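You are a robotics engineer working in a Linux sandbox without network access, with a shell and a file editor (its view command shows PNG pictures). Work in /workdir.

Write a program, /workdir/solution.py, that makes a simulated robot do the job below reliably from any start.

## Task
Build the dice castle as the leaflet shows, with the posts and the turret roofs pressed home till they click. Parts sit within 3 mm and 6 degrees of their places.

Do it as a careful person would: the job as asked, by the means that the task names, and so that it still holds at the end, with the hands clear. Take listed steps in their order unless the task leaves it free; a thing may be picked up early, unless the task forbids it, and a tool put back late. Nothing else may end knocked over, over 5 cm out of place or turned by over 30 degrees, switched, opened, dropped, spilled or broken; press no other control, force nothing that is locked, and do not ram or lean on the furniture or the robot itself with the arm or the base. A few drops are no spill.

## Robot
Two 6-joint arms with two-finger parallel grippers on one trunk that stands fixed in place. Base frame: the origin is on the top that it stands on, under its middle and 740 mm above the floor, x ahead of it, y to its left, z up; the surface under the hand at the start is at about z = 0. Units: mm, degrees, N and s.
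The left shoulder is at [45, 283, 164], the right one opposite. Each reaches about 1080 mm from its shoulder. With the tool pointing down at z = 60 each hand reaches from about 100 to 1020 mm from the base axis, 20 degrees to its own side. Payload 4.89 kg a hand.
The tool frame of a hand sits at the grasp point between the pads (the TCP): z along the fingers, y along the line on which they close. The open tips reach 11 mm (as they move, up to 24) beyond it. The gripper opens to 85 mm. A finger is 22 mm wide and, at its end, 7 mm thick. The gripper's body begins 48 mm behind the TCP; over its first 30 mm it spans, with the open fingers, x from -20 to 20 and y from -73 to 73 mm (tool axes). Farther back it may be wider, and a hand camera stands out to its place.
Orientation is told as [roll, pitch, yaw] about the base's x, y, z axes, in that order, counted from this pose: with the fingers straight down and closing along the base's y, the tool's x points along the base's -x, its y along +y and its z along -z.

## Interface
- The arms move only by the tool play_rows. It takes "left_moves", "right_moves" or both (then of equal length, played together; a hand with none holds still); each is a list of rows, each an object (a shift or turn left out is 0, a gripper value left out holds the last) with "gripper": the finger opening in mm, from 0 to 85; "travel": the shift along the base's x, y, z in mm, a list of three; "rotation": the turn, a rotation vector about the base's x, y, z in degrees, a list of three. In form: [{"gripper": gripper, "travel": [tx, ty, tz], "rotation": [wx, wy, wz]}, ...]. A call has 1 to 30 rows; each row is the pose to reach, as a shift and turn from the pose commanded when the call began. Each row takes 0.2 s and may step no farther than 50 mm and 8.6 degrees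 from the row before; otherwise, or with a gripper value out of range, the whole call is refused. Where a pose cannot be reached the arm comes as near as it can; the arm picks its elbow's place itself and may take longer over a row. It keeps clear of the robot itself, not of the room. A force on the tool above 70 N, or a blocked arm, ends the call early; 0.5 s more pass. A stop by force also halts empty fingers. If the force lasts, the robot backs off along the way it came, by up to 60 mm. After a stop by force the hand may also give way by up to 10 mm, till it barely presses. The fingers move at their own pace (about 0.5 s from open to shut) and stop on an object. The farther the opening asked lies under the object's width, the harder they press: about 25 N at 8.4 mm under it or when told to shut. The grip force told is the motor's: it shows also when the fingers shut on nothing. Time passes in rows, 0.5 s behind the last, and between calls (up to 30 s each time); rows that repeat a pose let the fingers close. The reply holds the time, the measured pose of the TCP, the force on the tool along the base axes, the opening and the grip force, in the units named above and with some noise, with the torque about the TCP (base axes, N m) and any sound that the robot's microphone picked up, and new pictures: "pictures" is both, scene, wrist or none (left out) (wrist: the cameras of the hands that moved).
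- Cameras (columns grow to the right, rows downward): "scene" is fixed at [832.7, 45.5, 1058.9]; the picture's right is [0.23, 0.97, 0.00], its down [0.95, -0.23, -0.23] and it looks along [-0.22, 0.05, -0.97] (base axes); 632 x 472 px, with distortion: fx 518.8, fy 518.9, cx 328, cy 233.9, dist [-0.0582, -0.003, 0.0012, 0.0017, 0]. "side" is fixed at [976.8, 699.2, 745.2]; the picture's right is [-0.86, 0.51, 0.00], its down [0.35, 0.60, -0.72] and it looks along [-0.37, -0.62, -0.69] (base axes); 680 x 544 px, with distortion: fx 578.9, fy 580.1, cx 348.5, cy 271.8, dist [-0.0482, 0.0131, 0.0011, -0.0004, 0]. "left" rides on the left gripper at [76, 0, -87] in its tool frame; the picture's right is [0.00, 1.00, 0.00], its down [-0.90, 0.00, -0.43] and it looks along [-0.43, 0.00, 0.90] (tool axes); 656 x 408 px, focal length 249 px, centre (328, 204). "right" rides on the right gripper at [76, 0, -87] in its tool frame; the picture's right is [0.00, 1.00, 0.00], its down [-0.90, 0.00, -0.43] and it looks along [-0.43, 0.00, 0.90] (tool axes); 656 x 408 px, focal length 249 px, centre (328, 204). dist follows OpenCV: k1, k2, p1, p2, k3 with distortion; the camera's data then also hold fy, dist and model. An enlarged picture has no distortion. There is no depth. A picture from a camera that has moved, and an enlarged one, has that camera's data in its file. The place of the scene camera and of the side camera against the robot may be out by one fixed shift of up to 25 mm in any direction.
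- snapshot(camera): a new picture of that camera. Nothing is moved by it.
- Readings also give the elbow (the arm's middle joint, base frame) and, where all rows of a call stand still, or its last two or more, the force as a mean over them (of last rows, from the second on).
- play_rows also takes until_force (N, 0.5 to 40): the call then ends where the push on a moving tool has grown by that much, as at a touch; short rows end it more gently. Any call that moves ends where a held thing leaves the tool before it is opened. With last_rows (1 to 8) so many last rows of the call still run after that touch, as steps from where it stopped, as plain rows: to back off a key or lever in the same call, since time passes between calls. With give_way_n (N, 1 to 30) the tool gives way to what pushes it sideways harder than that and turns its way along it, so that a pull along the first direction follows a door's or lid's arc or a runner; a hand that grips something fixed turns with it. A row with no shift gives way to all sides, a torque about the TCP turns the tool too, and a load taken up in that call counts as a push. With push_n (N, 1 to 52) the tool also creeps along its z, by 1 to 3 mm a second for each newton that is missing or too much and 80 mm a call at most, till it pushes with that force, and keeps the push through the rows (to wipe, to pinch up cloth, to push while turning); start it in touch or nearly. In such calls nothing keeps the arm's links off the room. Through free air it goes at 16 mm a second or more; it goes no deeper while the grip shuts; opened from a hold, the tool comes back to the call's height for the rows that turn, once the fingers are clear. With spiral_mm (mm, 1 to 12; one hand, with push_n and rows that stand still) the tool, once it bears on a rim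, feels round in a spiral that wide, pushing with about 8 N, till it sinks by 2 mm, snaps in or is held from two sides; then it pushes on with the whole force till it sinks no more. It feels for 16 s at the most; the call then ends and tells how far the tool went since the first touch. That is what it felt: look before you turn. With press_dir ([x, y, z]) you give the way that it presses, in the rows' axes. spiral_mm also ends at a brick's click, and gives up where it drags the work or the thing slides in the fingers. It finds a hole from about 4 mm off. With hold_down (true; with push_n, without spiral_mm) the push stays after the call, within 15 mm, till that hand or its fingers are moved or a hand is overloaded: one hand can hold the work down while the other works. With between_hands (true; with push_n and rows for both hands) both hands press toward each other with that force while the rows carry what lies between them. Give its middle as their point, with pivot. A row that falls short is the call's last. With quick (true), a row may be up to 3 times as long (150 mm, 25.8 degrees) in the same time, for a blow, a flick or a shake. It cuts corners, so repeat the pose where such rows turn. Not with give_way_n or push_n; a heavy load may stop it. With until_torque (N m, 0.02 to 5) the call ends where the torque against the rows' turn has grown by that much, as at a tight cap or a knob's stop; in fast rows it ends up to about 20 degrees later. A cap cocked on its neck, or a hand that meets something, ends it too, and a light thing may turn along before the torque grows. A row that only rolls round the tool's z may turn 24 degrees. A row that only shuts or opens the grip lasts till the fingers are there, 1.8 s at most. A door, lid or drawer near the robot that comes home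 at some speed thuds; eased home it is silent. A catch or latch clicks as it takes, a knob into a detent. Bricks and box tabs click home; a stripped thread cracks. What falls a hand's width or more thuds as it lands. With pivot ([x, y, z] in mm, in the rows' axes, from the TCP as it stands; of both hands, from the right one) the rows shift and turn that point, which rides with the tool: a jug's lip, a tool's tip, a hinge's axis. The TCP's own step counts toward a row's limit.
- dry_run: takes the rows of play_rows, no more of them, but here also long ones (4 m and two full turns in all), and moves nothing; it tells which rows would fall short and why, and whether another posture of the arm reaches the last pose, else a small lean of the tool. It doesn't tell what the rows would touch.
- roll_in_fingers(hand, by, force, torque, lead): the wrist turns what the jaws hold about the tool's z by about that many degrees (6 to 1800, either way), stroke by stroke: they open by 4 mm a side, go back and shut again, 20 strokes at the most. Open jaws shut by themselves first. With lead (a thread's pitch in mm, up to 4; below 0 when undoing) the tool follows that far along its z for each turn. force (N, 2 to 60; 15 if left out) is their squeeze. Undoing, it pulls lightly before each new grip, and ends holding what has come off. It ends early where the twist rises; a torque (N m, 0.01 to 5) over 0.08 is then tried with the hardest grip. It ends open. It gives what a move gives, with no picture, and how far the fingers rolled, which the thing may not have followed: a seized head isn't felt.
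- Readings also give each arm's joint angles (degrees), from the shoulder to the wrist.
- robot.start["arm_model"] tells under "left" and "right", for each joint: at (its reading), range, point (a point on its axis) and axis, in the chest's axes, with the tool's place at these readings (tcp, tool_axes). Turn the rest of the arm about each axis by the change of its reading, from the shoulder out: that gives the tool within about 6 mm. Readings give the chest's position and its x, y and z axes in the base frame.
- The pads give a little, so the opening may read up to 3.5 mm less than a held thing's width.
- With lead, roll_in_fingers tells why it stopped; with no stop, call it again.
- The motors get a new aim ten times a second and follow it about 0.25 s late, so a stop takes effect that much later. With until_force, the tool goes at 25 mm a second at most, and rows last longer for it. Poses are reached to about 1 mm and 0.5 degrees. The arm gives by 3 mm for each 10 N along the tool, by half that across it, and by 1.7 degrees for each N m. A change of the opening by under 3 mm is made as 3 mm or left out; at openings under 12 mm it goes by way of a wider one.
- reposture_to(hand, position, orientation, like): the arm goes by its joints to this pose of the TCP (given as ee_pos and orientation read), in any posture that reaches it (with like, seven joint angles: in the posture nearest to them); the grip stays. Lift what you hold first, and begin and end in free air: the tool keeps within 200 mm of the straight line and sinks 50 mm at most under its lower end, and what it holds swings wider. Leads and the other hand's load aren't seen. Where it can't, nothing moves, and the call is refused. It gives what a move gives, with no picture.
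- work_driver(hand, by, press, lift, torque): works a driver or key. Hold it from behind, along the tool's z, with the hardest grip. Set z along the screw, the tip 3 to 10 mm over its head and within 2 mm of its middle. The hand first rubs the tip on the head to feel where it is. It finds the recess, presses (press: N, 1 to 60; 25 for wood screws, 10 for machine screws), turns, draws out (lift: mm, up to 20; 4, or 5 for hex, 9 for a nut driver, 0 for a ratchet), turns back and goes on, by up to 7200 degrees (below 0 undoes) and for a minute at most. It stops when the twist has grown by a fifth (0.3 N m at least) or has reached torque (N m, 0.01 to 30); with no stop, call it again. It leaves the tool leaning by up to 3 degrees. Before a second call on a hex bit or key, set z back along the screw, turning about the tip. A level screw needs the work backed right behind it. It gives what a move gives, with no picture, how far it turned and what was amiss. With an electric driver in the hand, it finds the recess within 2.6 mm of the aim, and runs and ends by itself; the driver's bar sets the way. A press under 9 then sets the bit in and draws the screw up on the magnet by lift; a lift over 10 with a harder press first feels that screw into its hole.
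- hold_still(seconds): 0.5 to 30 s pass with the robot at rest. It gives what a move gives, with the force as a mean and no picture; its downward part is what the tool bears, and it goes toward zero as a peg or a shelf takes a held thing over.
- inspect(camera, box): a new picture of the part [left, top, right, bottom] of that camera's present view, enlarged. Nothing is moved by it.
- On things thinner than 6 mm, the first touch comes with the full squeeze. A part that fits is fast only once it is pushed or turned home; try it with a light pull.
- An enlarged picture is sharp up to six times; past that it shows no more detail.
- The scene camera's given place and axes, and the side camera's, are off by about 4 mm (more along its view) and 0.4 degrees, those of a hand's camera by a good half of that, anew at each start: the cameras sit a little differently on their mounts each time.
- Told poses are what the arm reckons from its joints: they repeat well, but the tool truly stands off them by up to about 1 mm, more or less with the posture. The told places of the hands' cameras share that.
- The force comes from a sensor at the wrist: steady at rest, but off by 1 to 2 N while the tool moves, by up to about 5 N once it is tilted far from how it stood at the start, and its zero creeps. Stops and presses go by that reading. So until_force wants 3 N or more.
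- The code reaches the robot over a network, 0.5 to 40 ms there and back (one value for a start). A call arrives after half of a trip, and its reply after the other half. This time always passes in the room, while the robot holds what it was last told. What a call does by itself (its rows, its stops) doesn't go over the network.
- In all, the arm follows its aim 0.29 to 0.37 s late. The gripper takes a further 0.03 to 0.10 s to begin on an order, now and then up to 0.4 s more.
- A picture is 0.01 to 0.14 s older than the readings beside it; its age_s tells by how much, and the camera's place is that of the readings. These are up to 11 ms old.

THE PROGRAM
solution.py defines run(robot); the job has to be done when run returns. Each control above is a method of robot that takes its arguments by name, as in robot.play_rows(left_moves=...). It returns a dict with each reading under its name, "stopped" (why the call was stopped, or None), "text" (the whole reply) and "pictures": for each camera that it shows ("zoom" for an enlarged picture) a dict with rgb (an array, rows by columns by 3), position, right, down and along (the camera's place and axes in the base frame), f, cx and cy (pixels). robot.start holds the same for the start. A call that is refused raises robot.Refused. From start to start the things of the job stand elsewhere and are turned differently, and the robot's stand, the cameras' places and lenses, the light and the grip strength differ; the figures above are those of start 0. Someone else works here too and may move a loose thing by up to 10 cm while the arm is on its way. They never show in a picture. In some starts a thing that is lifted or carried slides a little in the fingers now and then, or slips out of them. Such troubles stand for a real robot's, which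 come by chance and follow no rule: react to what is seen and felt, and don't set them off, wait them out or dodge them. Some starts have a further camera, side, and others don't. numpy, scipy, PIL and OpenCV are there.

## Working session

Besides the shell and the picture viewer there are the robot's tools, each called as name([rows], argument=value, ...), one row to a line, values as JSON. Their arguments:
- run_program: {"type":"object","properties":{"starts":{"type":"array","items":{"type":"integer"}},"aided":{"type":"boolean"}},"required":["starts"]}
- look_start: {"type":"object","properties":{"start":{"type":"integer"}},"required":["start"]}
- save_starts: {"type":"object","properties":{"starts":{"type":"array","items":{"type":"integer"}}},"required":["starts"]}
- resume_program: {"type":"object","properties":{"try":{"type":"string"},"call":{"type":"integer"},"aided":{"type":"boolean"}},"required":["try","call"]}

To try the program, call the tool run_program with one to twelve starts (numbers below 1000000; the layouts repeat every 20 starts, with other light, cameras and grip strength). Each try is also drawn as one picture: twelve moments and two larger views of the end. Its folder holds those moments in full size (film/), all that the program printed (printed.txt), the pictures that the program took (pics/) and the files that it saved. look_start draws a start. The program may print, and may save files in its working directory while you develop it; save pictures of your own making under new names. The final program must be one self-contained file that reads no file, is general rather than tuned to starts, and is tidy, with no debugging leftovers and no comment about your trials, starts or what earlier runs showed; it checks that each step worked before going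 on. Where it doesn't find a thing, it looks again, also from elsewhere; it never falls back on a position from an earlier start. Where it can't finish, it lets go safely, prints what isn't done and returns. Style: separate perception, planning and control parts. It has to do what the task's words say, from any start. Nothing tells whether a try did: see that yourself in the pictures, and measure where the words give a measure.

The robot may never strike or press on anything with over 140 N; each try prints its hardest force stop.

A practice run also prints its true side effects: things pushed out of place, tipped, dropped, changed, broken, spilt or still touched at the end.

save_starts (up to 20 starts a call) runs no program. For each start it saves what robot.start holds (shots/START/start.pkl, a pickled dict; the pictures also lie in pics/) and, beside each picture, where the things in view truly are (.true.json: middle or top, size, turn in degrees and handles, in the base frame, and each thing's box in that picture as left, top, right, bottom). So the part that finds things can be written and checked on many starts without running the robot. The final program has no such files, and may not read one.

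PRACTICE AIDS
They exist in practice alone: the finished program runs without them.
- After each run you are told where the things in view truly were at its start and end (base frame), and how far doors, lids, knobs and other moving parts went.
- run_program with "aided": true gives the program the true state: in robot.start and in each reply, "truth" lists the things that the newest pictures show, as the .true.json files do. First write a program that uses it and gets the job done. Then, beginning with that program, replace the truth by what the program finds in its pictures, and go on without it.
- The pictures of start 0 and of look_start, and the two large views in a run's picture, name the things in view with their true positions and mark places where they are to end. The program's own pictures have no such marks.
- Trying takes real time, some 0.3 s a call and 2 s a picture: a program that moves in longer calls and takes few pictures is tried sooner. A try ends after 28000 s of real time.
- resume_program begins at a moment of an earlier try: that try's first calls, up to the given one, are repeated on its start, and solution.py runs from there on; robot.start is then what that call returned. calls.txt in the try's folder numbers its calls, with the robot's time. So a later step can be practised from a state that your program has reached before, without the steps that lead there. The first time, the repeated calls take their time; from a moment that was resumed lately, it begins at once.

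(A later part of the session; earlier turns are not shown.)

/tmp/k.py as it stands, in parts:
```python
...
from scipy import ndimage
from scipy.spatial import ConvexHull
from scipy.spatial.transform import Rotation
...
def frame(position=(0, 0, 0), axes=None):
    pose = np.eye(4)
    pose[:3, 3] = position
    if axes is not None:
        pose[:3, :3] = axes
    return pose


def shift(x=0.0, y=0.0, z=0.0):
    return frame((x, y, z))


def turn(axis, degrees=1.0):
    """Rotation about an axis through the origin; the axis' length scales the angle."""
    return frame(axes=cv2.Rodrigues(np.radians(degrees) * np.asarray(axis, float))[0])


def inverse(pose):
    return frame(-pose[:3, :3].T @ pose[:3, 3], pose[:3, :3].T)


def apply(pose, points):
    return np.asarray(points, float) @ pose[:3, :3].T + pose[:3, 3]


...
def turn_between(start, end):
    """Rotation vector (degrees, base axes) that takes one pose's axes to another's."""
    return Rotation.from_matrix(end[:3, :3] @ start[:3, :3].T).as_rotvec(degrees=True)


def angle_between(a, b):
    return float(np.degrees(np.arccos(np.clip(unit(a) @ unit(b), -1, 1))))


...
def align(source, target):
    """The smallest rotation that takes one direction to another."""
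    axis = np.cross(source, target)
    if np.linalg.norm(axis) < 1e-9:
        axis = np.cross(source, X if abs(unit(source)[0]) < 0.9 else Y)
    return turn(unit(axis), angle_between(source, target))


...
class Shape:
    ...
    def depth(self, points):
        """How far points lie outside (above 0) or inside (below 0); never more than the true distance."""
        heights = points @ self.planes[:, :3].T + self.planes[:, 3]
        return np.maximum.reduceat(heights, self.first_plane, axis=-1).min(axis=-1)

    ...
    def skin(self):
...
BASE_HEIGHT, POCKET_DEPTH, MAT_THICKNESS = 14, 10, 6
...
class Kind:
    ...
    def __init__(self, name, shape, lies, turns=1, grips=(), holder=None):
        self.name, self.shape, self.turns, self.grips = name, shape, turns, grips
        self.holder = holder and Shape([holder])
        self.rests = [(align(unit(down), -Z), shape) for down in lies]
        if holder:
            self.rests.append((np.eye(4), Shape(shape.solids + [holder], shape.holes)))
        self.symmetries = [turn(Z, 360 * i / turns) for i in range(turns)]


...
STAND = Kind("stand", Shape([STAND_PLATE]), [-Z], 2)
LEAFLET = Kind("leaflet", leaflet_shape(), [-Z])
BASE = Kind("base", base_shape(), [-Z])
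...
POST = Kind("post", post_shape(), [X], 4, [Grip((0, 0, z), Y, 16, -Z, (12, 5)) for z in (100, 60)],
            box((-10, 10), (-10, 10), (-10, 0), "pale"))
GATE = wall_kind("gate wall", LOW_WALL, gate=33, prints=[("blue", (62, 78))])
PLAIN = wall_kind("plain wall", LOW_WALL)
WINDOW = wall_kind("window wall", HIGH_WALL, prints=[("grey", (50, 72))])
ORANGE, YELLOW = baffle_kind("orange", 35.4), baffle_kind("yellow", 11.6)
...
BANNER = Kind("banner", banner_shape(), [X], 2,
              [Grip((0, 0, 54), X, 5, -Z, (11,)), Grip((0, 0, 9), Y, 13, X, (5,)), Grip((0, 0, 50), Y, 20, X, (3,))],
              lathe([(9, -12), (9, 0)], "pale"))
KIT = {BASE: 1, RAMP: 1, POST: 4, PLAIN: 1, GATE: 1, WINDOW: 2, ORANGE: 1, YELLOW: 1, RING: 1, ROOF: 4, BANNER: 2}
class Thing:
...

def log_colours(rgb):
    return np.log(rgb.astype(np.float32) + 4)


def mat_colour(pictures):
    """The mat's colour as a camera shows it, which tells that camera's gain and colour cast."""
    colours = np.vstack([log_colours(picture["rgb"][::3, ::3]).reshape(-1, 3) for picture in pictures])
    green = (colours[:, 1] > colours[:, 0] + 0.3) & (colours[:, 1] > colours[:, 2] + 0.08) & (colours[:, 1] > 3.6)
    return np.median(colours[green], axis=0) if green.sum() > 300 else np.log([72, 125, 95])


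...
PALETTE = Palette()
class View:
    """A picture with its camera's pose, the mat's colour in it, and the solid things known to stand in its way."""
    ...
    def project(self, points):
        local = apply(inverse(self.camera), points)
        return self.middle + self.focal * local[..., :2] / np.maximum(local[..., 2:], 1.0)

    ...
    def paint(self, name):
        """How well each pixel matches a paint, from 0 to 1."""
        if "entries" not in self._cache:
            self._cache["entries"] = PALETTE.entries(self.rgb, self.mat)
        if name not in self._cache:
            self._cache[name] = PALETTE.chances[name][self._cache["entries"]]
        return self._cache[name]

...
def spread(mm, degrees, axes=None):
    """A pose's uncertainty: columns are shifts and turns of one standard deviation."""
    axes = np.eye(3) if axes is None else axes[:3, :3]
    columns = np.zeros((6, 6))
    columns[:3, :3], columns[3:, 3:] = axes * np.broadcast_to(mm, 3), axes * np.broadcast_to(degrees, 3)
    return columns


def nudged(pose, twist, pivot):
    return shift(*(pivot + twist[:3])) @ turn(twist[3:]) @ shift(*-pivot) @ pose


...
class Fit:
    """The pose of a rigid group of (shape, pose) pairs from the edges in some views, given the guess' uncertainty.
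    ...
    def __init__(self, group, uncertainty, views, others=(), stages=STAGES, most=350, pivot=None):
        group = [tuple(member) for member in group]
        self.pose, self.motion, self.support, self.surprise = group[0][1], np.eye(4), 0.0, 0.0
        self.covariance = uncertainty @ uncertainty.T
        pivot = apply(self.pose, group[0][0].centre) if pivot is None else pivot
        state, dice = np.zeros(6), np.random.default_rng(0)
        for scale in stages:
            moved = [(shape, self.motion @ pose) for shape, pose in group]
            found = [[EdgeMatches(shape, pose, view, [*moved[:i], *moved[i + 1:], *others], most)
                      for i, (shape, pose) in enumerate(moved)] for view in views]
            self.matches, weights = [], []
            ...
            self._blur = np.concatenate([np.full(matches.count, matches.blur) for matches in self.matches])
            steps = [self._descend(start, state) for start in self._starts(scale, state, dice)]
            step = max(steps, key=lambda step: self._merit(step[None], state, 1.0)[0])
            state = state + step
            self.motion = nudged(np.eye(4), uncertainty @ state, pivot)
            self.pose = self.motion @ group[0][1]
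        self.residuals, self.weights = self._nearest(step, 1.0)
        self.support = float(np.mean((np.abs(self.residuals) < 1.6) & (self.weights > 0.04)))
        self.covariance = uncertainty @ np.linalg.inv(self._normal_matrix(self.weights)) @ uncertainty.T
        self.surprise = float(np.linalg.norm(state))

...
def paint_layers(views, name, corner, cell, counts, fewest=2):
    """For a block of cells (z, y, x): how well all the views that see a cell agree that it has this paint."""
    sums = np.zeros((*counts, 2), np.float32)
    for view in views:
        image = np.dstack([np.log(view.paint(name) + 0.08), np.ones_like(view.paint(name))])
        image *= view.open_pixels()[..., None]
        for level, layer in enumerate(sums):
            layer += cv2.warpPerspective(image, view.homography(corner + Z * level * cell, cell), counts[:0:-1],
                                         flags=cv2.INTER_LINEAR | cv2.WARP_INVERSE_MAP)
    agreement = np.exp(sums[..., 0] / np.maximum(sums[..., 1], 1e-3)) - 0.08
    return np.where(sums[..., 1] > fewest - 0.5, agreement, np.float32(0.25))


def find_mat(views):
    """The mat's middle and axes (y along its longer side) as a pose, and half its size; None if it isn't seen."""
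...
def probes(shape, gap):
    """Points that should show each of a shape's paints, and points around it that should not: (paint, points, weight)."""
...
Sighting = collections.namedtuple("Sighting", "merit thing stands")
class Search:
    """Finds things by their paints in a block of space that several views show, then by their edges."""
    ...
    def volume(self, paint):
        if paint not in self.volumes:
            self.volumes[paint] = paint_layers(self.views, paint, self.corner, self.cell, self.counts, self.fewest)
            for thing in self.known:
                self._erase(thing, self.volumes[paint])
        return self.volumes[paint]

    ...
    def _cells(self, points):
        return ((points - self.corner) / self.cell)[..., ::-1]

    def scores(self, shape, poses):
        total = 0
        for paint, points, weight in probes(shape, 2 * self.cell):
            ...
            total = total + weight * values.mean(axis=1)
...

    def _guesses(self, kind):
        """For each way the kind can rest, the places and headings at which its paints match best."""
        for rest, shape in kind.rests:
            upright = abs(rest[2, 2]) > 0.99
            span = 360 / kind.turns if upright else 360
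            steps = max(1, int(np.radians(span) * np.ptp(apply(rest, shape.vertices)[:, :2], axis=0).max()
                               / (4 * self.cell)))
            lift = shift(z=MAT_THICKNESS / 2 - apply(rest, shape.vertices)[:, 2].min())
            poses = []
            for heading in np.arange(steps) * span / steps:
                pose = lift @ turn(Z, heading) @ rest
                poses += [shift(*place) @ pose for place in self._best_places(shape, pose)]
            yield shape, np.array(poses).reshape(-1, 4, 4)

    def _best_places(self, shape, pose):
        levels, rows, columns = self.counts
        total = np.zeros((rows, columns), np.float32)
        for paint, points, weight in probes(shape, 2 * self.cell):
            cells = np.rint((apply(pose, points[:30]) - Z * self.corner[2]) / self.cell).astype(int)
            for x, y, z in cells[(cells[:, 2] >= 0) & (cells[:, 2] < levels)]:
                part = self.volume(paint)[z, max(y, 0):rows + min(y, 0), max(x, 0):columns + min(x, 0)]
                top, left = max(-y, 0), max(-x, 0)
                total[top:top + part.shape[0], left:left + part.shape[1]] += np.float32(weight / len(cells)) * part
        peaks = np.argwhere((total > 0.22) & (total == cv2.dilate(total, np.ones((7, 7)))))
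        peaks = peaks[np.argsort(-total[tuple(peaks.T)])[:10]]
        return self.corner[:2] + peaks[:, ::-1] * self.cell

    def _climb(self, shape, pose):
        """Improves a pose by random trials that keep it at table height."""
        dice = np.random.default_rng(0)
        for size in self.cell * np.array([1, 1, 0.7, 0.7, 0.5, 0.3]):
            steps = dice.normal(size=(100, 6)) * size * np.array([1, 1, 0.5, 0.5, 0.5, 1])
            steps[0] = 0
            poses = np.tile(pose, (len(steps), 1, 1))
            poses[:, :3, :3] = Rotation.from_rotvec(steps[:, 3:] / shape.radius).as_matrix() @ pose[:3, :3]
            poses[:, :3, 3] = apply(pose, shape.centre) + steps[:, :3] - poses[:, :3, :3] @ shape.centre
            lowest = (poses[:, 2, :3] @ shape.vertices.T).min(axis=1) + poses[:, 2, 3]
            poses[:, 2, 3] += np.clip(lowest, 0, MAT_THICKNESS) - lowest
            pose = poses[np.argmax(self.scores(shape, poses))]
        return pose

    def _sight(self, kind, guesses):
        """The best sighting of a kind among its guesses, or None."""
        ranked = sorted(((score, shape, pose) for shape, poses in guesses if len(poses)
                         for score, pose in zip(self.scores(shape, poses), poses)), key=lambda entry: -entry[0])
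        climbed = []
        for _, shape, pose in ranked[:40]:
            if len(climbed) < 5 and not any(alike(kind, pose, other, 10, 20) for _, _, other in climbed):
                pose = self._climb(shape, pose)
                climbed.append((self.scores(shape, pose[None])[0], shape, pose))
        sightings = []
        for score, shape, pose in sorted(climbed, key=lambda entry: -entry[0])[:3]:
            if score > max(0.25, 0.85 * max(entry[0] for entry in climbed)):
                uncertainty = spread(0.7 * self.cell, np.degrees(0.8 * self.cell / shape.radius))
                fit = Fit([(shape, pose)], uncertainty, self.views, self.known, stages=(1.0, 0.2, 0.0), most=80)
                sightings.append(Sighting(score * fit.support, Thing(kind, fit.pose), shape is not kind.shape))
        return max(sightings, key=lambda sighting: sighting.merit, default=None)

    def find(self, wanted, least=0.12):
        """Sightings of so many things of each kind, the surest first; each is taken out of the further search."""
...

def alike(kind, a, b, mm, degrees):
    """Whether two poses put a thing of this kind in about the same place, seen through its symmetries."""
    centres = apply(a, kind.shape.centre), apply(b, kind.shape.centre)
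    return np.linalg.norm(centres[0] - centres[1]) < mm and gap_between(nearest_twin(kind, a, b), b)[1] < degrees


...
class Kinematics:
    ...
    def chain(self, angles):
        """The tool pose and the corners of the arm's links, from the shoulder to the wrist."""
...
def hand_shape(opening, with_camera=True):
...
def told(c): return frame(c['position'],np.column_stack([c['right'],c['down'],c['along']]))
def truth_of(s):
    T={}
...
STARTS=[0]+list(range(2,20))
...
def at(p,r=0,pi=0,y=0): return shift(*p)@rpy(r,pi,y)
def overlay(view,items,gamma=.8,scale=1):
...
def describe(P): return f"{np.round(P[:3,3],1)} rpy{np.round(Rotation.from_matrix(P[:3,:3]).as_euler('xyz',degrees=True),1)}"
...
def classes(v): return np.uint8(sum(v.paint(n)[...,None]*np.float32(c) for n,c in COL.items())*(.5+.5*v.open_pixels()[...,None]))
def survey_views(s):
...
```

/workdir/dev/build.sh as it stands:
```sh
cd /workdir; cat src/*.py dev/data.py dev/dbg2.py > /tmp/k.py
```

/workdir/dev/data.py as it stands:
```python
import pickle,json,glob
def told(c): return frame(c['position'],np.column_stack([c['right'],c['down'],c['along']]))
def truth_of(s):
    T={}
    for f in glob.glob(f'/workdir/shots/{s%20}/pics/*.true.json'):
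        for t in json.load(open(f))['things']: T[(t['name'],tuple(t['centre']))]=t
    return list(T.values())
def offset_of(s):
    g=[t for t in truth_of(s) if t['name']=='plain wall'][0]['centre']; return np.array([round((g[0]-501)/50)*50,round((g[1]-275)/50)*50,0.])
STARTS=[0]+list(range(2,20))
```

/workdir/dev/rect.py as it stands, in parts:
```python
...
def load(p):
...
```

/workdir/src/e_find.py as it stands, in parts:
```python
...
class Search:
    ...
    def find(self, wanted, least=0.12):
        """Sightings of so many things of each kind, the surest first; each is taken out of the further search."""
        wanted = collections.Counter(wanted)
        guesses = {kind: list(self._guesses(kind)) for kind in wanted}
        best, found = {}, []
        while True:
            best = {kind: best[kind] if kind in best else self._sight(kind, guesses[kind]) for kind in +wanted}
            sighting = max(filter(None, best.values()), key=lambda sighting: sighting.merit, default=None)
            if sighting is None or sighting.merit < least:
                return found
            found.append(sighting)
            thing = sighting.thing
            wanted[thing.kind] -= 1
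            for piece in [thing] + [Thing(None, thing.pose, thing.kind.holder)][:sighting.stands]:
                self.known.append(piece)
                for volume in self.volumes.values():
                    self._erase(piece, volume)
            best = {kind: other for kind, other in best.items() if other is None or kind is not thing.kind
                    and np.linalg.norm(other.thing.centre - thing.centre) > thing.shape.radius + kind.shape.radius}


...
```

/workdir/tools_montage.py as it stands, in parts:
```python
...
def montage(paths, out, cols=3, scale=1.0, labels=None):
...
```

View /workdir/m1.png

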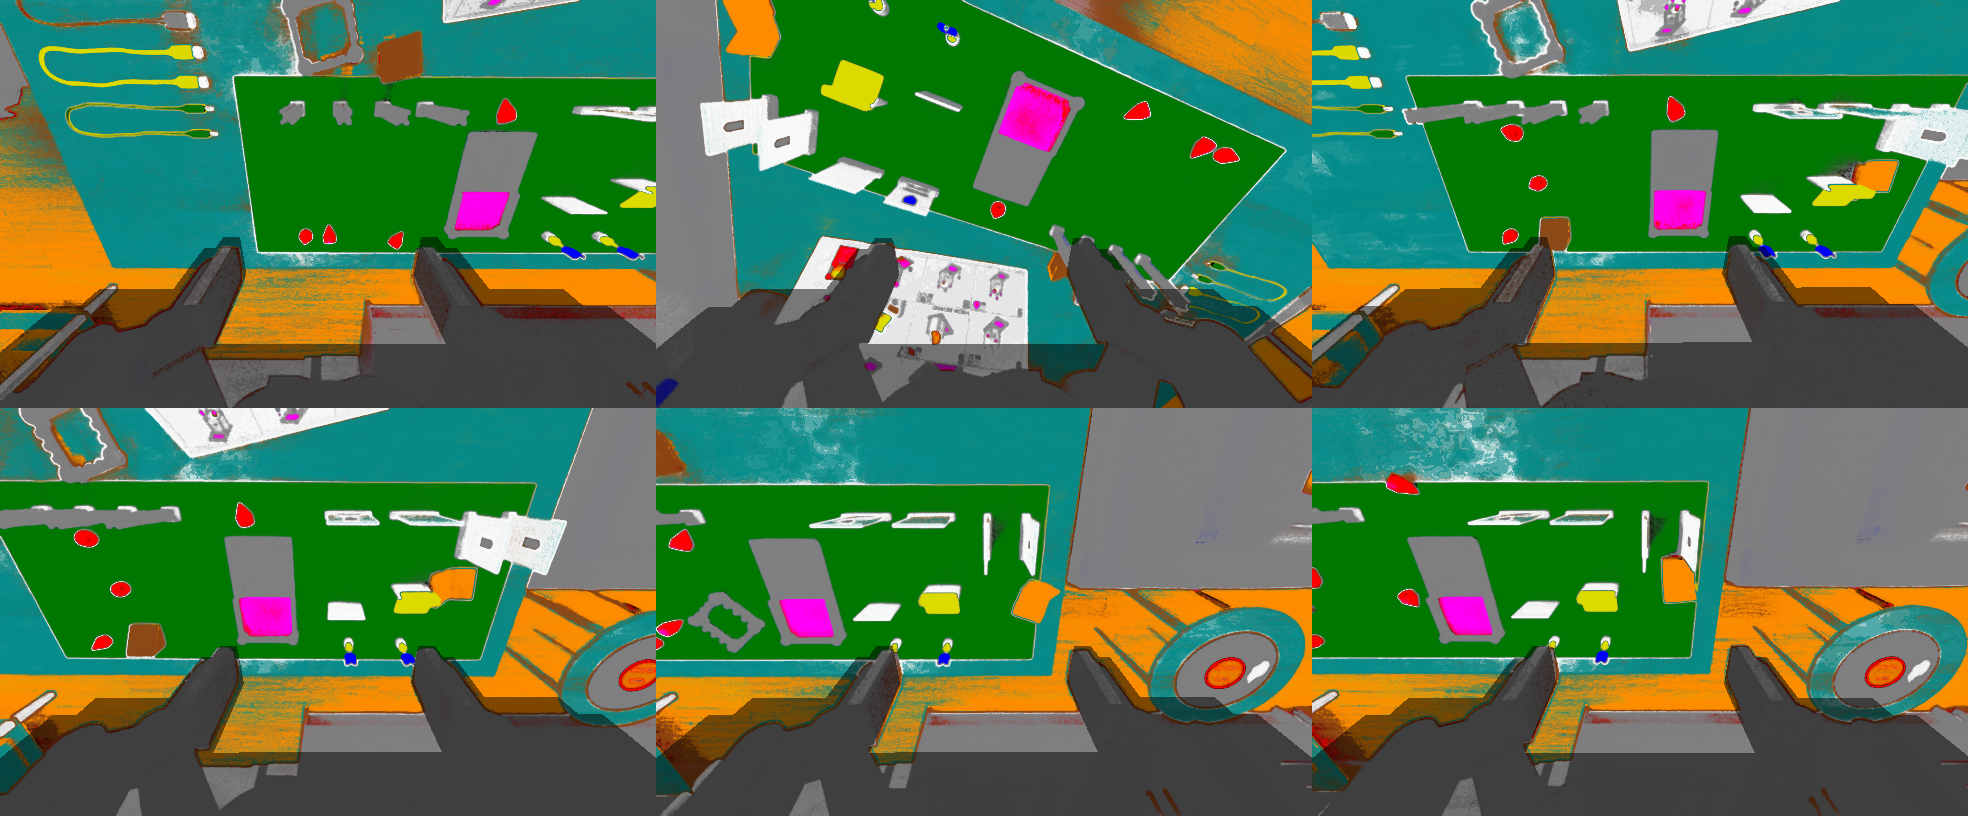

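```bash
cd /workdir; cat >> src/e_find.py <<'E'


def twist_between(start, end, pivot):
    motion = end @ inverse(start)
    return np.concatenate([apply(motion, pivot) - pivot, turn_between(start, end)])


def calibrate(views, thing, mounts):
    """Refines the hand cameras' mounts and a standing thing's pose so that all views of that thing agree."""
    seen = []
    for view in views:
        fit = Fit([thing], spread(4, 1.2), [view])
        if fit.support > 0.5:
            noise = fit.covariance + spread(0.3, 0.05) ** 2
            seen.append((view, inverse(view.camera) @ fit.pose, np.linalg.inv(np.linalg.cholesky(noise))))
    scale = np.repeat([2.5, 0.3], 3)

    def corrected(values):
        steps = values.reshape(-1, 6) * scale
        return (nudged(thing.pose, steps[0], thing.centre),
                {side: mounts[side] @ nudged(np.eye(4), step, np.zeros(3)) for side, step in zip(mounts, steps[1:])})

    def misses(values):
        pose, cameras = corrected(values)
        return np.concatenate([0.1 * values[:6], values[6:]] + [
            weight @ twist_between(pose, view.tool @ cameras[view.side] @ local, thing.centre)
            for view, local, weight in seen])

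    return corrected(least_squares(misses, np.zeros(6 + 6 * len(mounts)), loss="soft_l1", f_scale=2).x)
E
sed -i 's/^from scipy.spatial import ConvexHull/from scipy.optimize import least_squares\nfrom scipy.spatial import ConvexHull/' src/a_geometry.py
cat >> dev/dbg2.py <<'E'
NAMES={'dice ramp':'ramp','battlement ring':'ring','corner post':'post','turret roof':'roof'}
def check(found,s,quiet=False):
    T=truth_of(s); out=[]
    for f in found:
        t=f.thing; c=[x for x in T if NAMES.get(x['name'],x['name'])==t.kind.name]
        tilt=angle_between(t.pose[:3,2],Z)
        if c:
            x=min(c,key=lambda x:np.linalg.norm(x['centre']-t.centre)); e=t.centre-x['centre']
            bad=np.linalg.norm(e)>3 or abs(tilt-x['tilt'])>4
            txt=f"{t.kind.name[:6]} m{f.merit:.2f}"+(f" !{np.round(t.centre)} e{np.round(e)} tilt{tilt:.0f}/{x['tilt']}" if bad else '')
        else: txt=f"{t.kind.name} m{f.merit:.2f} {np.round(t.centre,1)}"
        out.append(txt+('S' if f.stands else ''))
    print(s,len(found),' | '.join(out))
def calibrated(s):
    V=survey_views(s); mat,half=find_mat(V)
    low=mat[:3,3]-[half[0]+130,half[1]+40,6]; high=mat[:3,3]+[half[0]+40,half[1]+40,135]
    base=Search(V,low,high-[0,0,100]).find({BASE:1})[0].thing
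    mounts={v.side:inverse(v.tool)@v.camera for v in V}
    for v in V: v.camera=v.tool@mounts[v.side]
    base.pose,m2=calibrate(V,base,mounts)
    for v in V: v.camera=v.tool@m2[v.side]
    return V,mat,half,base,low,high
E
sh dev/build.sh; cat > /tmp/t.py <<'E'
exec(open('/tmp/k.py').read())
for s in (0,14):
    t0=time.time(); V,mat,half,base,low,high=calibrated(s); print(describe(mat),half,describe(base.pose),time.time()-t0)
    W=dict(KIT); del W[BASE]; W[STAND]=1
    F=Search(V[::2],low,high,[base]).find(W); check(F,s); print(time.time()-t0)
E
python /tmp/t.py
```

```text
Traceback (most recent call last):
  File "/tmp/t.py", line 3, in <module>
    t0=time.time(); V,mat,half,base,low,high=calibrated(s); print(describe(mat),half,describe(base.pose),time.time()-t0)
                                             ~~~~~~~~~~^^^
  File "<string>", line 967, in calibrated
  File "<string>", line 772, in find
  File "<string>", line 331, in __init__
AttributeError: 'NoneType' object has no attribute 'shape'
```

```bash
cd /workdir; sed -i 's/for piece in \[thing\] + \[Thing(None, thing.pose, thing.kind.holder)\]\[:sighting.stands\]:/for piece in [thing, Thing(None, thing.pose, thing.kind.holder)] if sighting.stands else [thing]:/' src/e_find.py; sh dev/build.sh; python /tmp/t.py
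```

```text
[614.5  34.5   6. ] rpy[0. 0. 0.] [160.49996948 418.49993896] [583.2  34.9  18. ] rpy[-0.2 -1.  -0.2] 2.724303960800171
0 18 orange m0.58 | roof m0.50 ![510.  31.  22.] e[10.  2.  8.] tilt16/115 | roof m0.54 ![ 730. -285.   22.] e[  -5. -177.    8.] tilt1/115 | roof m0.42 ![ 740. -113.   22.] e[ 5. -5.  8.] tilt8/115 | roof m0.38 ![ 734. -247.    9.] e[  -1. -139.   -5.] tilt126/115 | post m0.37 ![ 499. -225.   68.] e[-1.  0. -3.] tilt0/0S | ring m0.33 | window m0.30 ![329. 221.  52.] e[-201. -138.  -10.] tilt6/1S | window m0.30 ![350. -36.   6.] e[-180. -395.  -56.] tilt91/1 | stand m0.29 [531.1 360.1  30.9] | post m0.29S | post m0.40S | ramp m0.39 | post m0.34 ![ 499. -290.   66.] e[-1. -0. -5.] tilt1/0S | banner m0.23S | banner m0.23 ![732. 285.  41.] e[ 2.  0. -3.] tilt1/0S | plain  m0.20 ![331. 126.  49.] e[-170. -149.   -7.] tilt7/2S | yellow m0.13 ![633. 297.  35.] e[  2.  12. -23.] tilt105/2
14.48584508895874
[614.5  36.    6. ] rpy[0. 0. 0.] [160.49996948 416.99993896] [583.1  34.8  18.4] rpy[-0.3 -1.  -0.1] 2.585517168045044
14 16 roof m0.62 | roof m0.57 ![ 625. -220.   11.] e[90. 24. -3.] tilt119/115 | roof m0.50 | roof m0.54 ![ 730. -285.   22.] e[195. -41.   8.] tilt8/115 | ramp m0.32 | ring m0.32 | stand m0.31 [530.4 359.6  31.6] | window m0.30 ![359. 114.   6.] e[-171. -245.  -56.] tilt91/1 | post m0.28 ![ 500. -290.   67.] e[-0. -0. -4.] tilt1/0S | post m0.37S | post m0.37S | post m0.36S | banner m0.24S | banner m0.22S | orange m0.20 ![ 791. -393.   40.] e[ 179. -747.   13.] tilt168/47 | plain  m0.19 ![337. 251.  54.] e[-164.  -24.   -2.] tilt2/2S
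11.872741460800171
```

```bash
cd /workdir; cat > /tmp/t.py <<'E'
exec(open('/tmp/k.py').read())
V=survey_views(0); ims=[]
P=shift(583,34.5,20)
for v in V[1::2]:
    f=Fit([(BASE.shape,P)],spread(4,1.2),[v]); print(describe(f.pose),round(f.support,2),np.round(np.sqrt(np.diag(f.covariance)),2))
    c=v.project(apply(P,BASE.shape.centre)).astype(int); im=overlay(v,[(BASE.shape,f.pose)],scale=2)
    im=cv2.copyMakeBorder(im,300,300,300,300,0); ims.append(im[2*c[1]+80:2*c[1]+520,2*c[0]+80:2*c[0]+520])
montage(ims,'m1.png',4)
E
python /tmp/t.py
```

```text
[587.8  33.   18.5] rpy[-0.2 -0.6  0.1] 0.89 [0.48 0.86 1.24 0.39 0.44 0.28]
[586.8  33.   18.7] rpy[ 0.  -0.2 -0.1] 0.87 [0.45 0.26 1.18 0.72 0.56 0.19]
[579.2  36.7  16.8] rpy[ 0.4 -0.2 -0.2] 0.94 [0.19 0.2  0.94 0.85 0.63 0.17]
[580.3  38.   17.4] rpy[ 0.4 -0.7 -0.2] 0.9 [0.21 0.67 1.07 0.46 0.5  0.29]
[583.7  34.4  19.7] rpy[ 0.1 -0.7 -0.7] 0.88 [0.66 1.12 1.58 0.54 0.54 0.36]
[584.7  34.2  20.2] rpy[-0.2 -0.2 -0.5] 0.82 [0.46 0.39 1.25 0.66 0.56 0.21]
[581.8  33.9  16.8] rpy[-0.8 -0.1 -0.4] 0.9 [0.21 0.28 1.02 0.77 0.67 0.2 ]
[581.2  33.8  17.4] rpy[-0.3 -1.  -0.4] 0.88 [0.22 0.81 1.13 0.43 0.49 0.31]
```

View /workdir/m1.png

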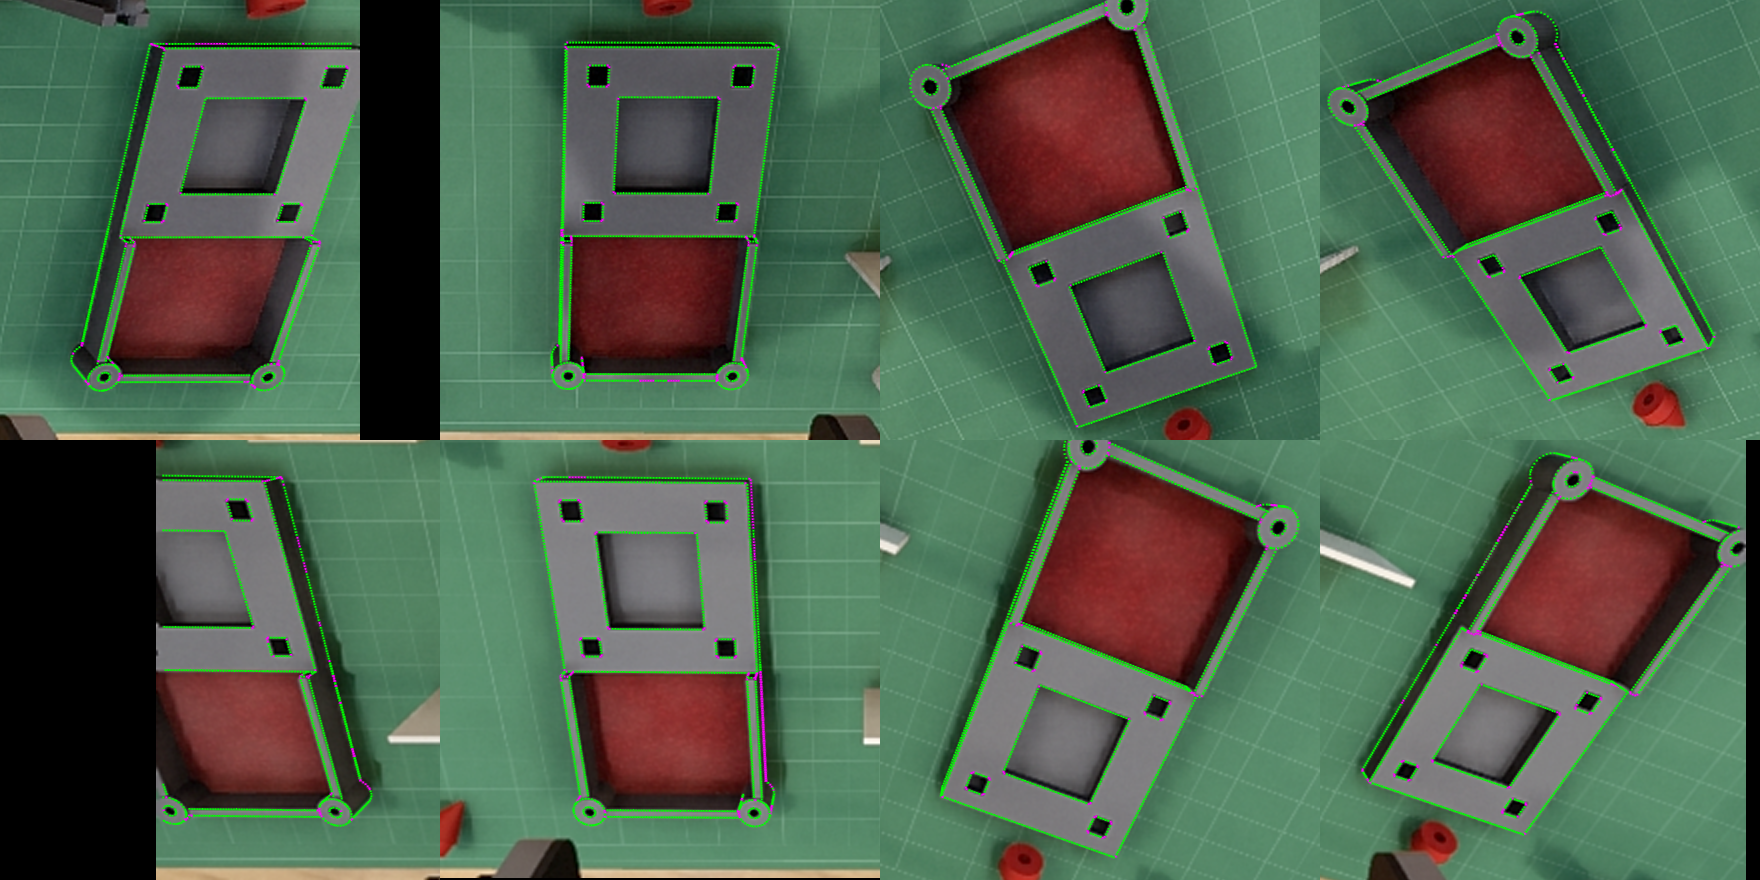

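```bash
cd /workdir; python - <<'E'
s=open('src/e_find.py').read()
old=s[s.index("def calibrate("):]
s=s.replace(old,'''def levelled(pose, height):
    """A standing thing's pose, set upright at that height."""
    return shift(*pose[:2, 3], height) @ frame(axes=(align(pose[:3, 2], Z) @ pose)[:3, :3])


def calibrate(views, thing, mounts):
    """Refines the hand cameras' mounts, and the pose of a thing on the mat, so that all views of it agree."""
    seen = []
    for view in views:
        fit = Fit([thing], spread(4, 1.2), [view])
        if fit.support > 0.5:
            noise = fit.covariance + spread(0.3, 0.05) ** 2
            seen.append((view, inverse(view.camera) @ fit.pose, np.linalg.inv(np.linalg.cholesky(noise))))
    standing = levelled(thing.pose, MAT_THICKNESS - thing.shape.low[2])
    scales = np.array([(20, 20, 0.5, 0.1, 0.1, 5)] + [(2.5, 2.5, 2.5, 0.3, 0.3, 0.3)] * len(mounts))

    def corrected(values):
        steps = values.reshape(-1, 6) * scales
        return (nudged(standing, steps[0], thing.centre),
                {side: mounts[side] @ nudged(np.eye(4), step, np.zeros(3)) for side, step in zip(mounts, steps[1:])})

    def misses(values):
        pose, cameras = corrected(values)
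        return np.concatenate([values] + [
            weight @ twist_between(pose, view.tool @ cameras[view.side] @ local, thing.centre)
            for view, local, weight in seen])

    return corrected(least_squares(misses, np.zeros(scales.size), loss="soft_l1", f_scale=2).x)
''')
open('src/e_find.py','w').write(s)
E
sh dev/build.sh; cat > /tmp/t.py <<'E'
exec(open('/tmp/k.py').read())
V,mat,half,base,low,high=calibrated(0); print(describe(base.pose))
S=Search(V[::2],low,high,[base])
items=[(GATE,shift(500,175,6)),(PLAIN,shift(500,275,6)),(WINDOW,shift(530,360,6)@turn(Z,90)),(WINDOW,shift(530,420,6)@turn(Z,90)),(YELLOW,shift(615,285,68)),(STAND,shift(650,175,68)),(POST,shift(500,-95,16)),(BANNER,shift(730,185,18))]
out=[]
for k,P in items:
    sh=k.rests[-1][1]
    g=[(p,round(float(ndimage.map_coordinates(S.volume(p),S._cells(apply(P,pts)).T,order=1).mean()),2),round(w,2)) for p,pts,w in probes(sh,6.0)]
    f=Fit([(k.shape,P)],spread(2,2),V,[Thing(None,P,k.holder)] if k.holder else [])
    print(k.name,g,describe(f.pose),round(f.support,2)); out.append((sh,f.pose))
montage([overlay(V[9],out,scale=1.5)[:450],overlay(V[15],out,scale=1.5)[100:550],cv2.resize(classes(V[9]),None,fx=1.5,fy=1.5)[:450],cv2.resize(classes(V[15]),None,fx=1.5,fy=1.5)[100:550]],'m1.png',2)
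E
python /tmp/t.py
```

```text
[583.3  35.   19.3] rpy[-0.1 -0.7 -0.2]
gate wall [('blue', 0.1, np.float64(0.17)), ('pale', 0.38, np.float64(0.83)), ('pale', 0.16, -0.6)] [501.  175.3   5.2] rpy[ 0.1  1.4 -0.2] 0.75
plain wall [('pale', 0.33, np.float64(1.0)), ('pale', 0.18, -0.6)] [501.4 275.6   5.2] rpy[ 0.3  1.  -0.4] 0.81
window wall [('grey', 0.23, np.float64(0.18)), ('pale', 0.54, np.float64(0.82)), ('pale', 0.24, -0.6)] [531.3 359.6   5.1] rpy[-0.1 -1.  90.8] 0.81
window wall [('grey', 0.14, np.float64(0.18)), ('pale', 0.54, np.float64(0.82)), ('pale', 0.31, -0.6)] [530.8 419.6   5.4] rpy[ 0.  -1.  90.1] 0.71
yellow baffle [('pale', 0.12, np.float64(0.41)), ('yellow', 0.88, np.float64(0.59)), ('yellow', 0.24, -0.6)] [616.2 285.2  66.7] rpy[ 0.5  1.6 -0.1] 0.85
stand [('pale', 0.42, np.float64(1.0)), ('pale', 0.08, -0.6)] [651.2 174.9  66.2] rpy[ 0.  -0.3 -0.1] 0.84
post [('grey', 0.84, np.float64(0.77)), ('pale', 0.07, np.float64(0.23)), ('grey', 0.14, -0.6)] [500.6 -94.8  14.2] rpy[-0.2 -0.6 -0.3] 0.76
banner [('blue', 0.42, np.float64(0.33)), ('pale', 0.16, np.float64(0.3)), ('yellow', 0.32, np.float64(0.37)), ('yellow', 0.02, -0.6)] [731.6 184.7  16. ] rpy[-0.1 -0.2  0.2] 0.64
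```

View /workdir/m1.png

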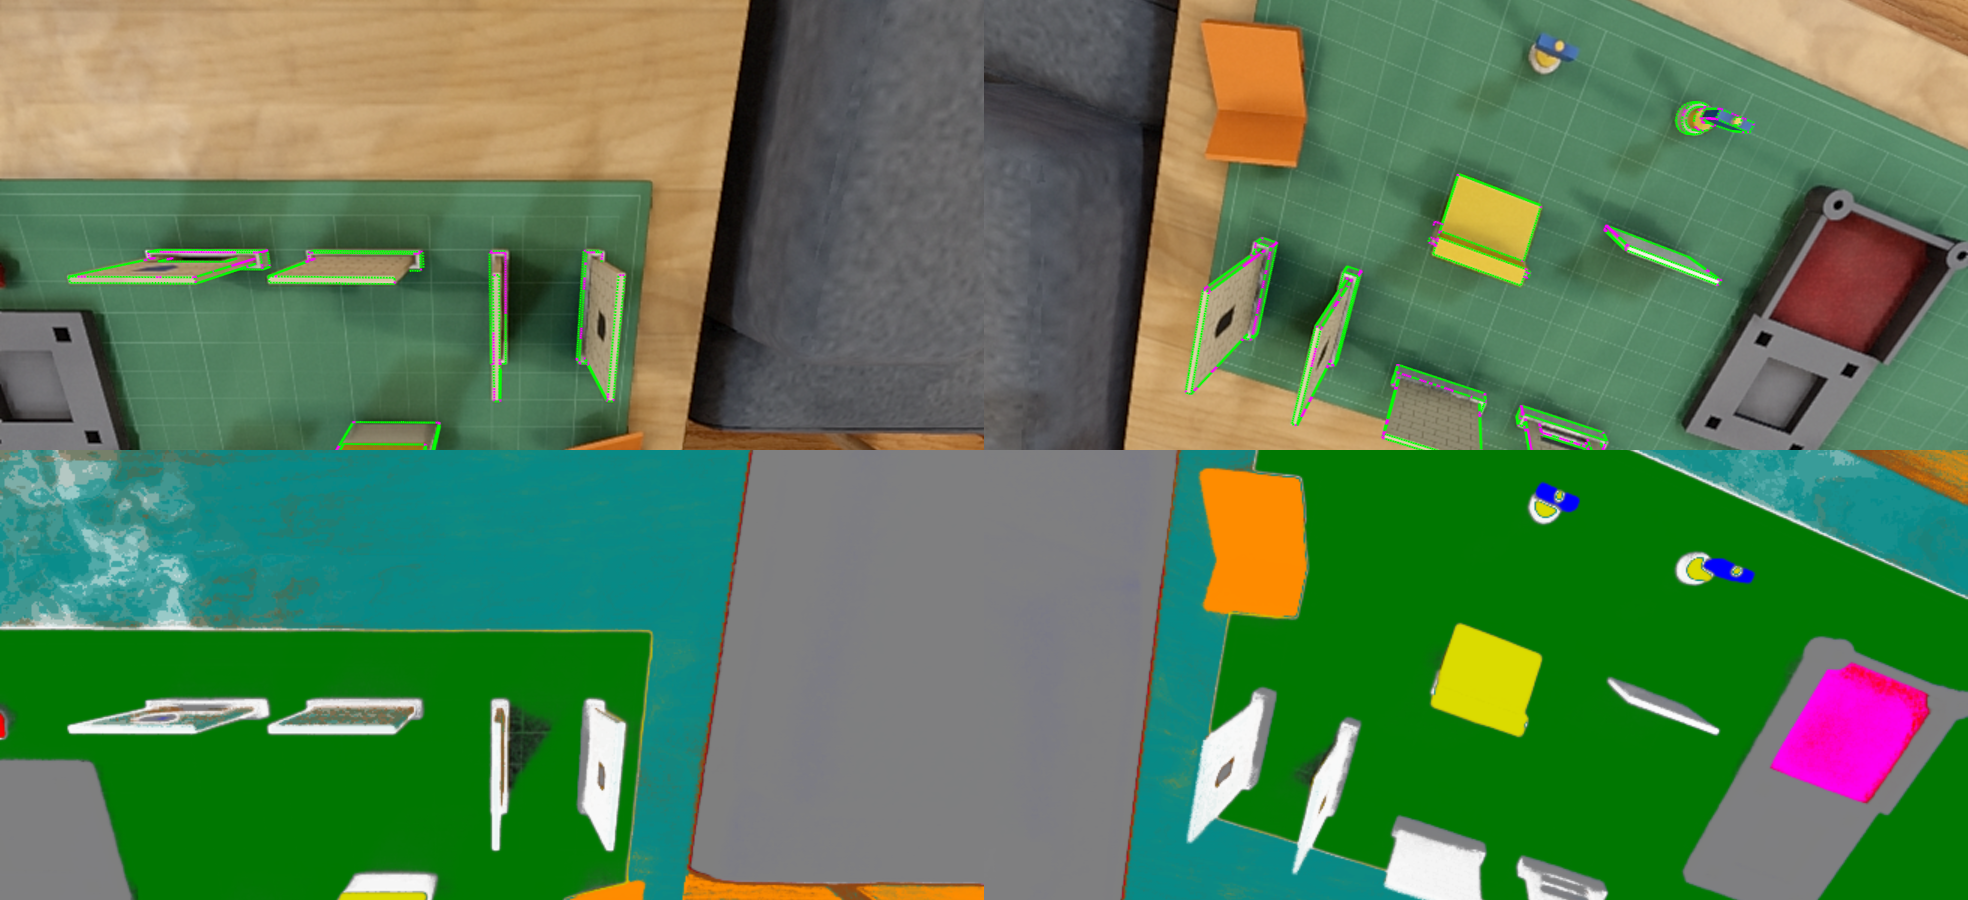

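```bash
cd /workdir; python - <<'E'
s=open('src/e_find.py').read()
a=s.index("    def _guesses(self"); b=s.index("    def _best_places(")
s=s[:a]+'''    def _guesses(self, kind, rests):
        """(score, pose, shape, rest's number) where the paints match best, for each way that the thing may rest."""
        guesses = []
        for number, (rest, shape) in enumerate(rests):
            span = 360 / kind.turns if abs(rest[2, 2]) > 0.99 else 360
            corners = apply(rest, shape.vertices)
            steps = max(1, int(np.radians(span) * np.ptp(corners[:, :2], axis=0).max() / (4 * self.cell)))
            floor = MAT_THICKNESS / 2 if shape is kind.shape else MAT_THICKNESS
            for heading in np.arange(steps) * span / steps:
                pose = shift(z=floor - corners[:, 2].min()) @ turn(Z, heading) @ rest
                poses = np.array([shift(*place) @ pose for place in self._best_places(shape, pose)])
                if len(poses):
                    guesses += [(score, pose, shape, number) for score, pose in zip(self.scores(shape, poses), poses)]
        return sorted(guesses, key=lambda guess: -guess[0])

'''+s[b:]
a=s.index("    def _sight(self"); b=s.index("def alike(")
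s=s[:a]+'''    def _sightings(self, kind, rests, places):
        """Fits the most promising guesses at each of the most promising places."""
        groups = []
        for score, pose, shape, rest in self._guesses(kind, rests)[:1500]:
            centre = apply(pose, shape.centre)
            near = [group for group in groups if np.hypot(*(group[0] - centre)[:2]) < np.clip(shape.radius, 15, 30)]
            if not near and len(groups) < places and (not groups or score > 0.4 * groups[0][1]):
                groups.append((centre, score, [(pose, shape, rest)]))
            elif near and score > 0.6 * near[0][1] and len(near[0][2]) < 7:
                rivals = [other for other, _, other_rest in near[0][2] if other_rest == rest]
                if len(rivals) < 3 and not any(alike(kind, pose, other, 1000, 40) for other in rivals):
                    near[0][2].append((pose, shape, rest))
        for pose, shape, _ in itertools.chain(*(group[2] for group in groups)):
            uncertainty = spread(0.6 * self.cell, np.degrees(0.8 * self.cell / shape.radius))
            fit = Fit([(shape, self._climb(shape, pose))], uncertainty, self.views, self.known, (1.0, 0.0), most=60)
            score = max(self.scores(shape, fit.pose[None])[0], 0)
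            yield Sighting(np.sqrt(score) * fit.quality, Thing(kind, fit.pose), shape is not kind.shape)

    def find(self, wanted, standing=False, least=0.1):
        """Sightings of up to so many things of each kind, the surest first.

        With standing, things that only fall over by mishap are looked for in their holders alone.
        """
        wanted, sightings, found = collections.Counter(wanted), [], []
        for kind, count in wanted.items():
            sightings += self._sightings(kind, kind.rests[-1:] if standing and kind.slender else kind.rests, count + 3)
        for sighting in sorted(sightings, key=lambda sighting: -sighting.merit):
            thing = sighting.thing
            if sighting.merit > least and wanted[thing.kind] and not any(overlap(thing, other.thing) for other in found):
                found.append(sighting)
                wanted[thing.kind] -= 1
        return found


def overlap(a, b):
    """Whether two sightings claim the same space."""
    return any(np.mean(one.shape.depth(apply(inverse(one.pose) @ two.pose, two.shape.skin[::5])) < 2.5) > 0.2
               for one, two in ((a, b), (b, a)))


'''+s[b:]
s=s.replace("(total > 0.22)","(total > 0.15)").replace("view.paint(name) + 0.08","view.paint(name) + 0.2").replace("1e-3)) - 0.08","1e-3)) - 0.2")
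s=s.replace("for size in self.cell * np.array([1, 1, 0.7, 0.7, 0.5, 0.3]):","for size in self.cell * np.array([1, 0.8, 0.6, 0.4]):")
open('src/e_find.py','w').write(s)
s=open('src/d_fit.py').read()
s=s.replace("self.pose, self.motion, self.support, self.surprise = group[0][1], np.eye(4), 0.0, 0.0","self.pose, self.motion = group[0][1], np.eye(4)\n        self.support = self.quality = self.surprise = 0.0")
s=s.replace("        self.covariance = uncertainty @ np.linalg.inv(","        self.quality = float(np.mean(self.weights))\n        self.covariance = uncertainty @ np.linalg.inv(")
s=s.replace('''            self._cache[name] = PALETTE.chances[name][self._cache["entries"]]
''','''            self._cache[name] = sum(share * PALETTE.chances[paint][self._cache["entries"]]
                                    for paint, share in LOOKS_LIKE.get(name, {name: 1}).items())
''')
s=s.replace('''}


def log_colours''','''}
LOOKS_LIKE = {"pale": {"pale": 1, "wood": 0.25, "grey": 0.2}}


def log_colours''')
open('src/d_fit.py','w').write(s)
s=open('src/c_kit.py').read()
s=s.replace("        self.symmetries =","        self.slender = bool(holder) and len(lies) == 1\n        self.symmetries =")
open('src/c_kit.py','w').write(s)
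E
cat >> dev/dbg2.py <<'E'
def fixed_view(pic,mat=None):
    K=np.array([[pic['f'],0,pic['cx']-.5],[0,pic.get('fy',pic['f']),pic['cy']-.5],[0,0,1]]); K2=K.copy(); K2[1,1]=pic['f']
    p=dict(pic,rgb=cv2.undistort(pic['rgb'],K,np.array(pic.get('dist',np.zeros(5)),float),None,K2))
    return View(p,told(pic),mat_colour([pic]))
def start_views(s):
    st=pickle.load(open(f'/workdir/shots/{s}/start.pkl','rb')); V=[]
    T={h:at(st[h+'_ee_pos'],*st[h+'_orientation']) for h in('left','right')}
    for c,p in st['pictures'].items():
        v=fixed_view(p); v.screens=[(hand_shape(85,h!=c),T[h]) for h in T]; v.side=c; V.append(v)
    return V
E
sh dev/build.sh; cat > /tmp/t.py <<'E'
exec(open('/tmp/k.py').read())
ims=[]
for s in STARTS:
    t0=time.time(); V=start_views(s); mat,half=find_mat(V)
    F=Search(V[:1],(0,-700,0),(900,800,280),cell=10,fewest=1).find({LEAFLET:1})
    print(s,describe(mat),half.round(),[(round(f.merit,2),describe(f.thing.pose)) for f in F],round(time.time()-t0,1))
    if s in(0,3,8,14,16,18): ims.append(overlay(V[0],[f.thing for f in F]))
montage(ims,'m1.png',3)
E
python /tmp/t.py
```

```text
0 [623.5  33.    6. ] rpy[0. 0. 0.] [164. 417.] [(np.float64(0.33), '[368.8 118.4   1.6] rpy[ 0.5 -2.2 10. ]')] 0.6
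2 [616.   28.5   6. ] rpy[0. 0. 0.] [162. 418.] [(np.float64(0.32), '[358.   98.3  12.3] rpy[-0.4 -2.1 14.9]')] 0.5
3 [659.5 129.    6. ] rpy[0. 0. 0.] [164. 423.] [] 0.5
4 [611.5  33.    6. ] rpy[0. 0. 0.] [164. 417.] [(np.float64(0.25), '[373.8 145.5  11.9] rpy[ 3.1 -1.4  5.3]')] 0.5
5 [617.5  52.5   6. ] rpy[0. 0. 0.] [160. 430.] [(np.float64(0.16), '[ 78.3 -75.1  17.5] rpy[   0.2   -4.2 -169.3]')] 0.5
6 [611.5  43.5   6. ] rpy[0. 0. 0.] [158. 424.] [(np.float64(0.18), '[368.4 111.2  10.4] rpy[-5.5  3.2 13.5]')] 0.4
7 [617.5  93.    6. ] rpy[0. 0. 0.] [158. 426.] [(np.float64(0.35), '[399.8  37.7   2.8] rpy[ 0.1 -0.9  3. ]')] 0.5
8 [623.5 190.5   6. ] rpy[0. 0. 0.] [166. 428.] [(np.float64(0.44), '[372.2 103.6  10.7] rpy[ 0.6 -1.9 -7.6]')] 0.5
9 [620.5 133.5   6. ] rpy[0. 0. 0.] [170. 422.] [(np.float64(0.32), '[373.2 163.3  10.6] rpy[-0.2  1.9 -6.1]')] 0.5
10 [628. 129.   6.] rpy[0. 0. 0.] [168. 423.] [(np.float64(0.43), '[413.2  75.    0.8] rpy[-0.2 -0.9 -3.8]')] 0.5
11 [616.   25.5   6. ] rpy[0. 0. 0.] [162. 418.] [(np.float64(0.15), '[367.9 103.    2.1] rpy[-0.5 -1.5  3.1]')] 0.3
12 [610. 132.   6.] rpy[0. 0. 0.] [159. 423.] [] 0.4
13 [623.5  36.    6. ] rpy[0. 0. 0.] [166. 423.] [(np.float64(0.21), '[394.1  45.7   0.4] rpy[  -0.3   -3.1 -168.5]')] 0.4
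14 [614.5  45.    6. ] rpy[0. 0. 0.] [160. 423.] [(np.float64(0.14), '[372.2 188.8   1. ] rpy[-7.000e-01 -1.000e-01 -1.686e+02]')] 0.3
15 [614.5  22.5   6. ] rpy[0. 0. 0.] [160. 424.] [] 0.4
16 [623.5  34.5   6. ] rpy[0. 0. 0.] [166. 418.] [(np.float64(0.11), '[426.4  18.4   6.3] rpy[  3.8   2.3 -21.2]')] 0.4
17 [613.  27.   6.] rpy[0. 0. 0.] [159. 423.] [(np.float64(0.31), '[364.9  60.5   4.9] rpy[-0.1 -2.  14.8]')] 0.4
18 [617.5  25.5   6. ] rpy[0. 0. 0.] [160. 424.] [] 0.4
19 [608.5 136.5   6. ] rpy[0. 0. 0.] [160. 418.] [(np.float64(0.39), '[367.2 171.8   5.5] rpy[-0.1 -2.   7.3]')] 0.4
```

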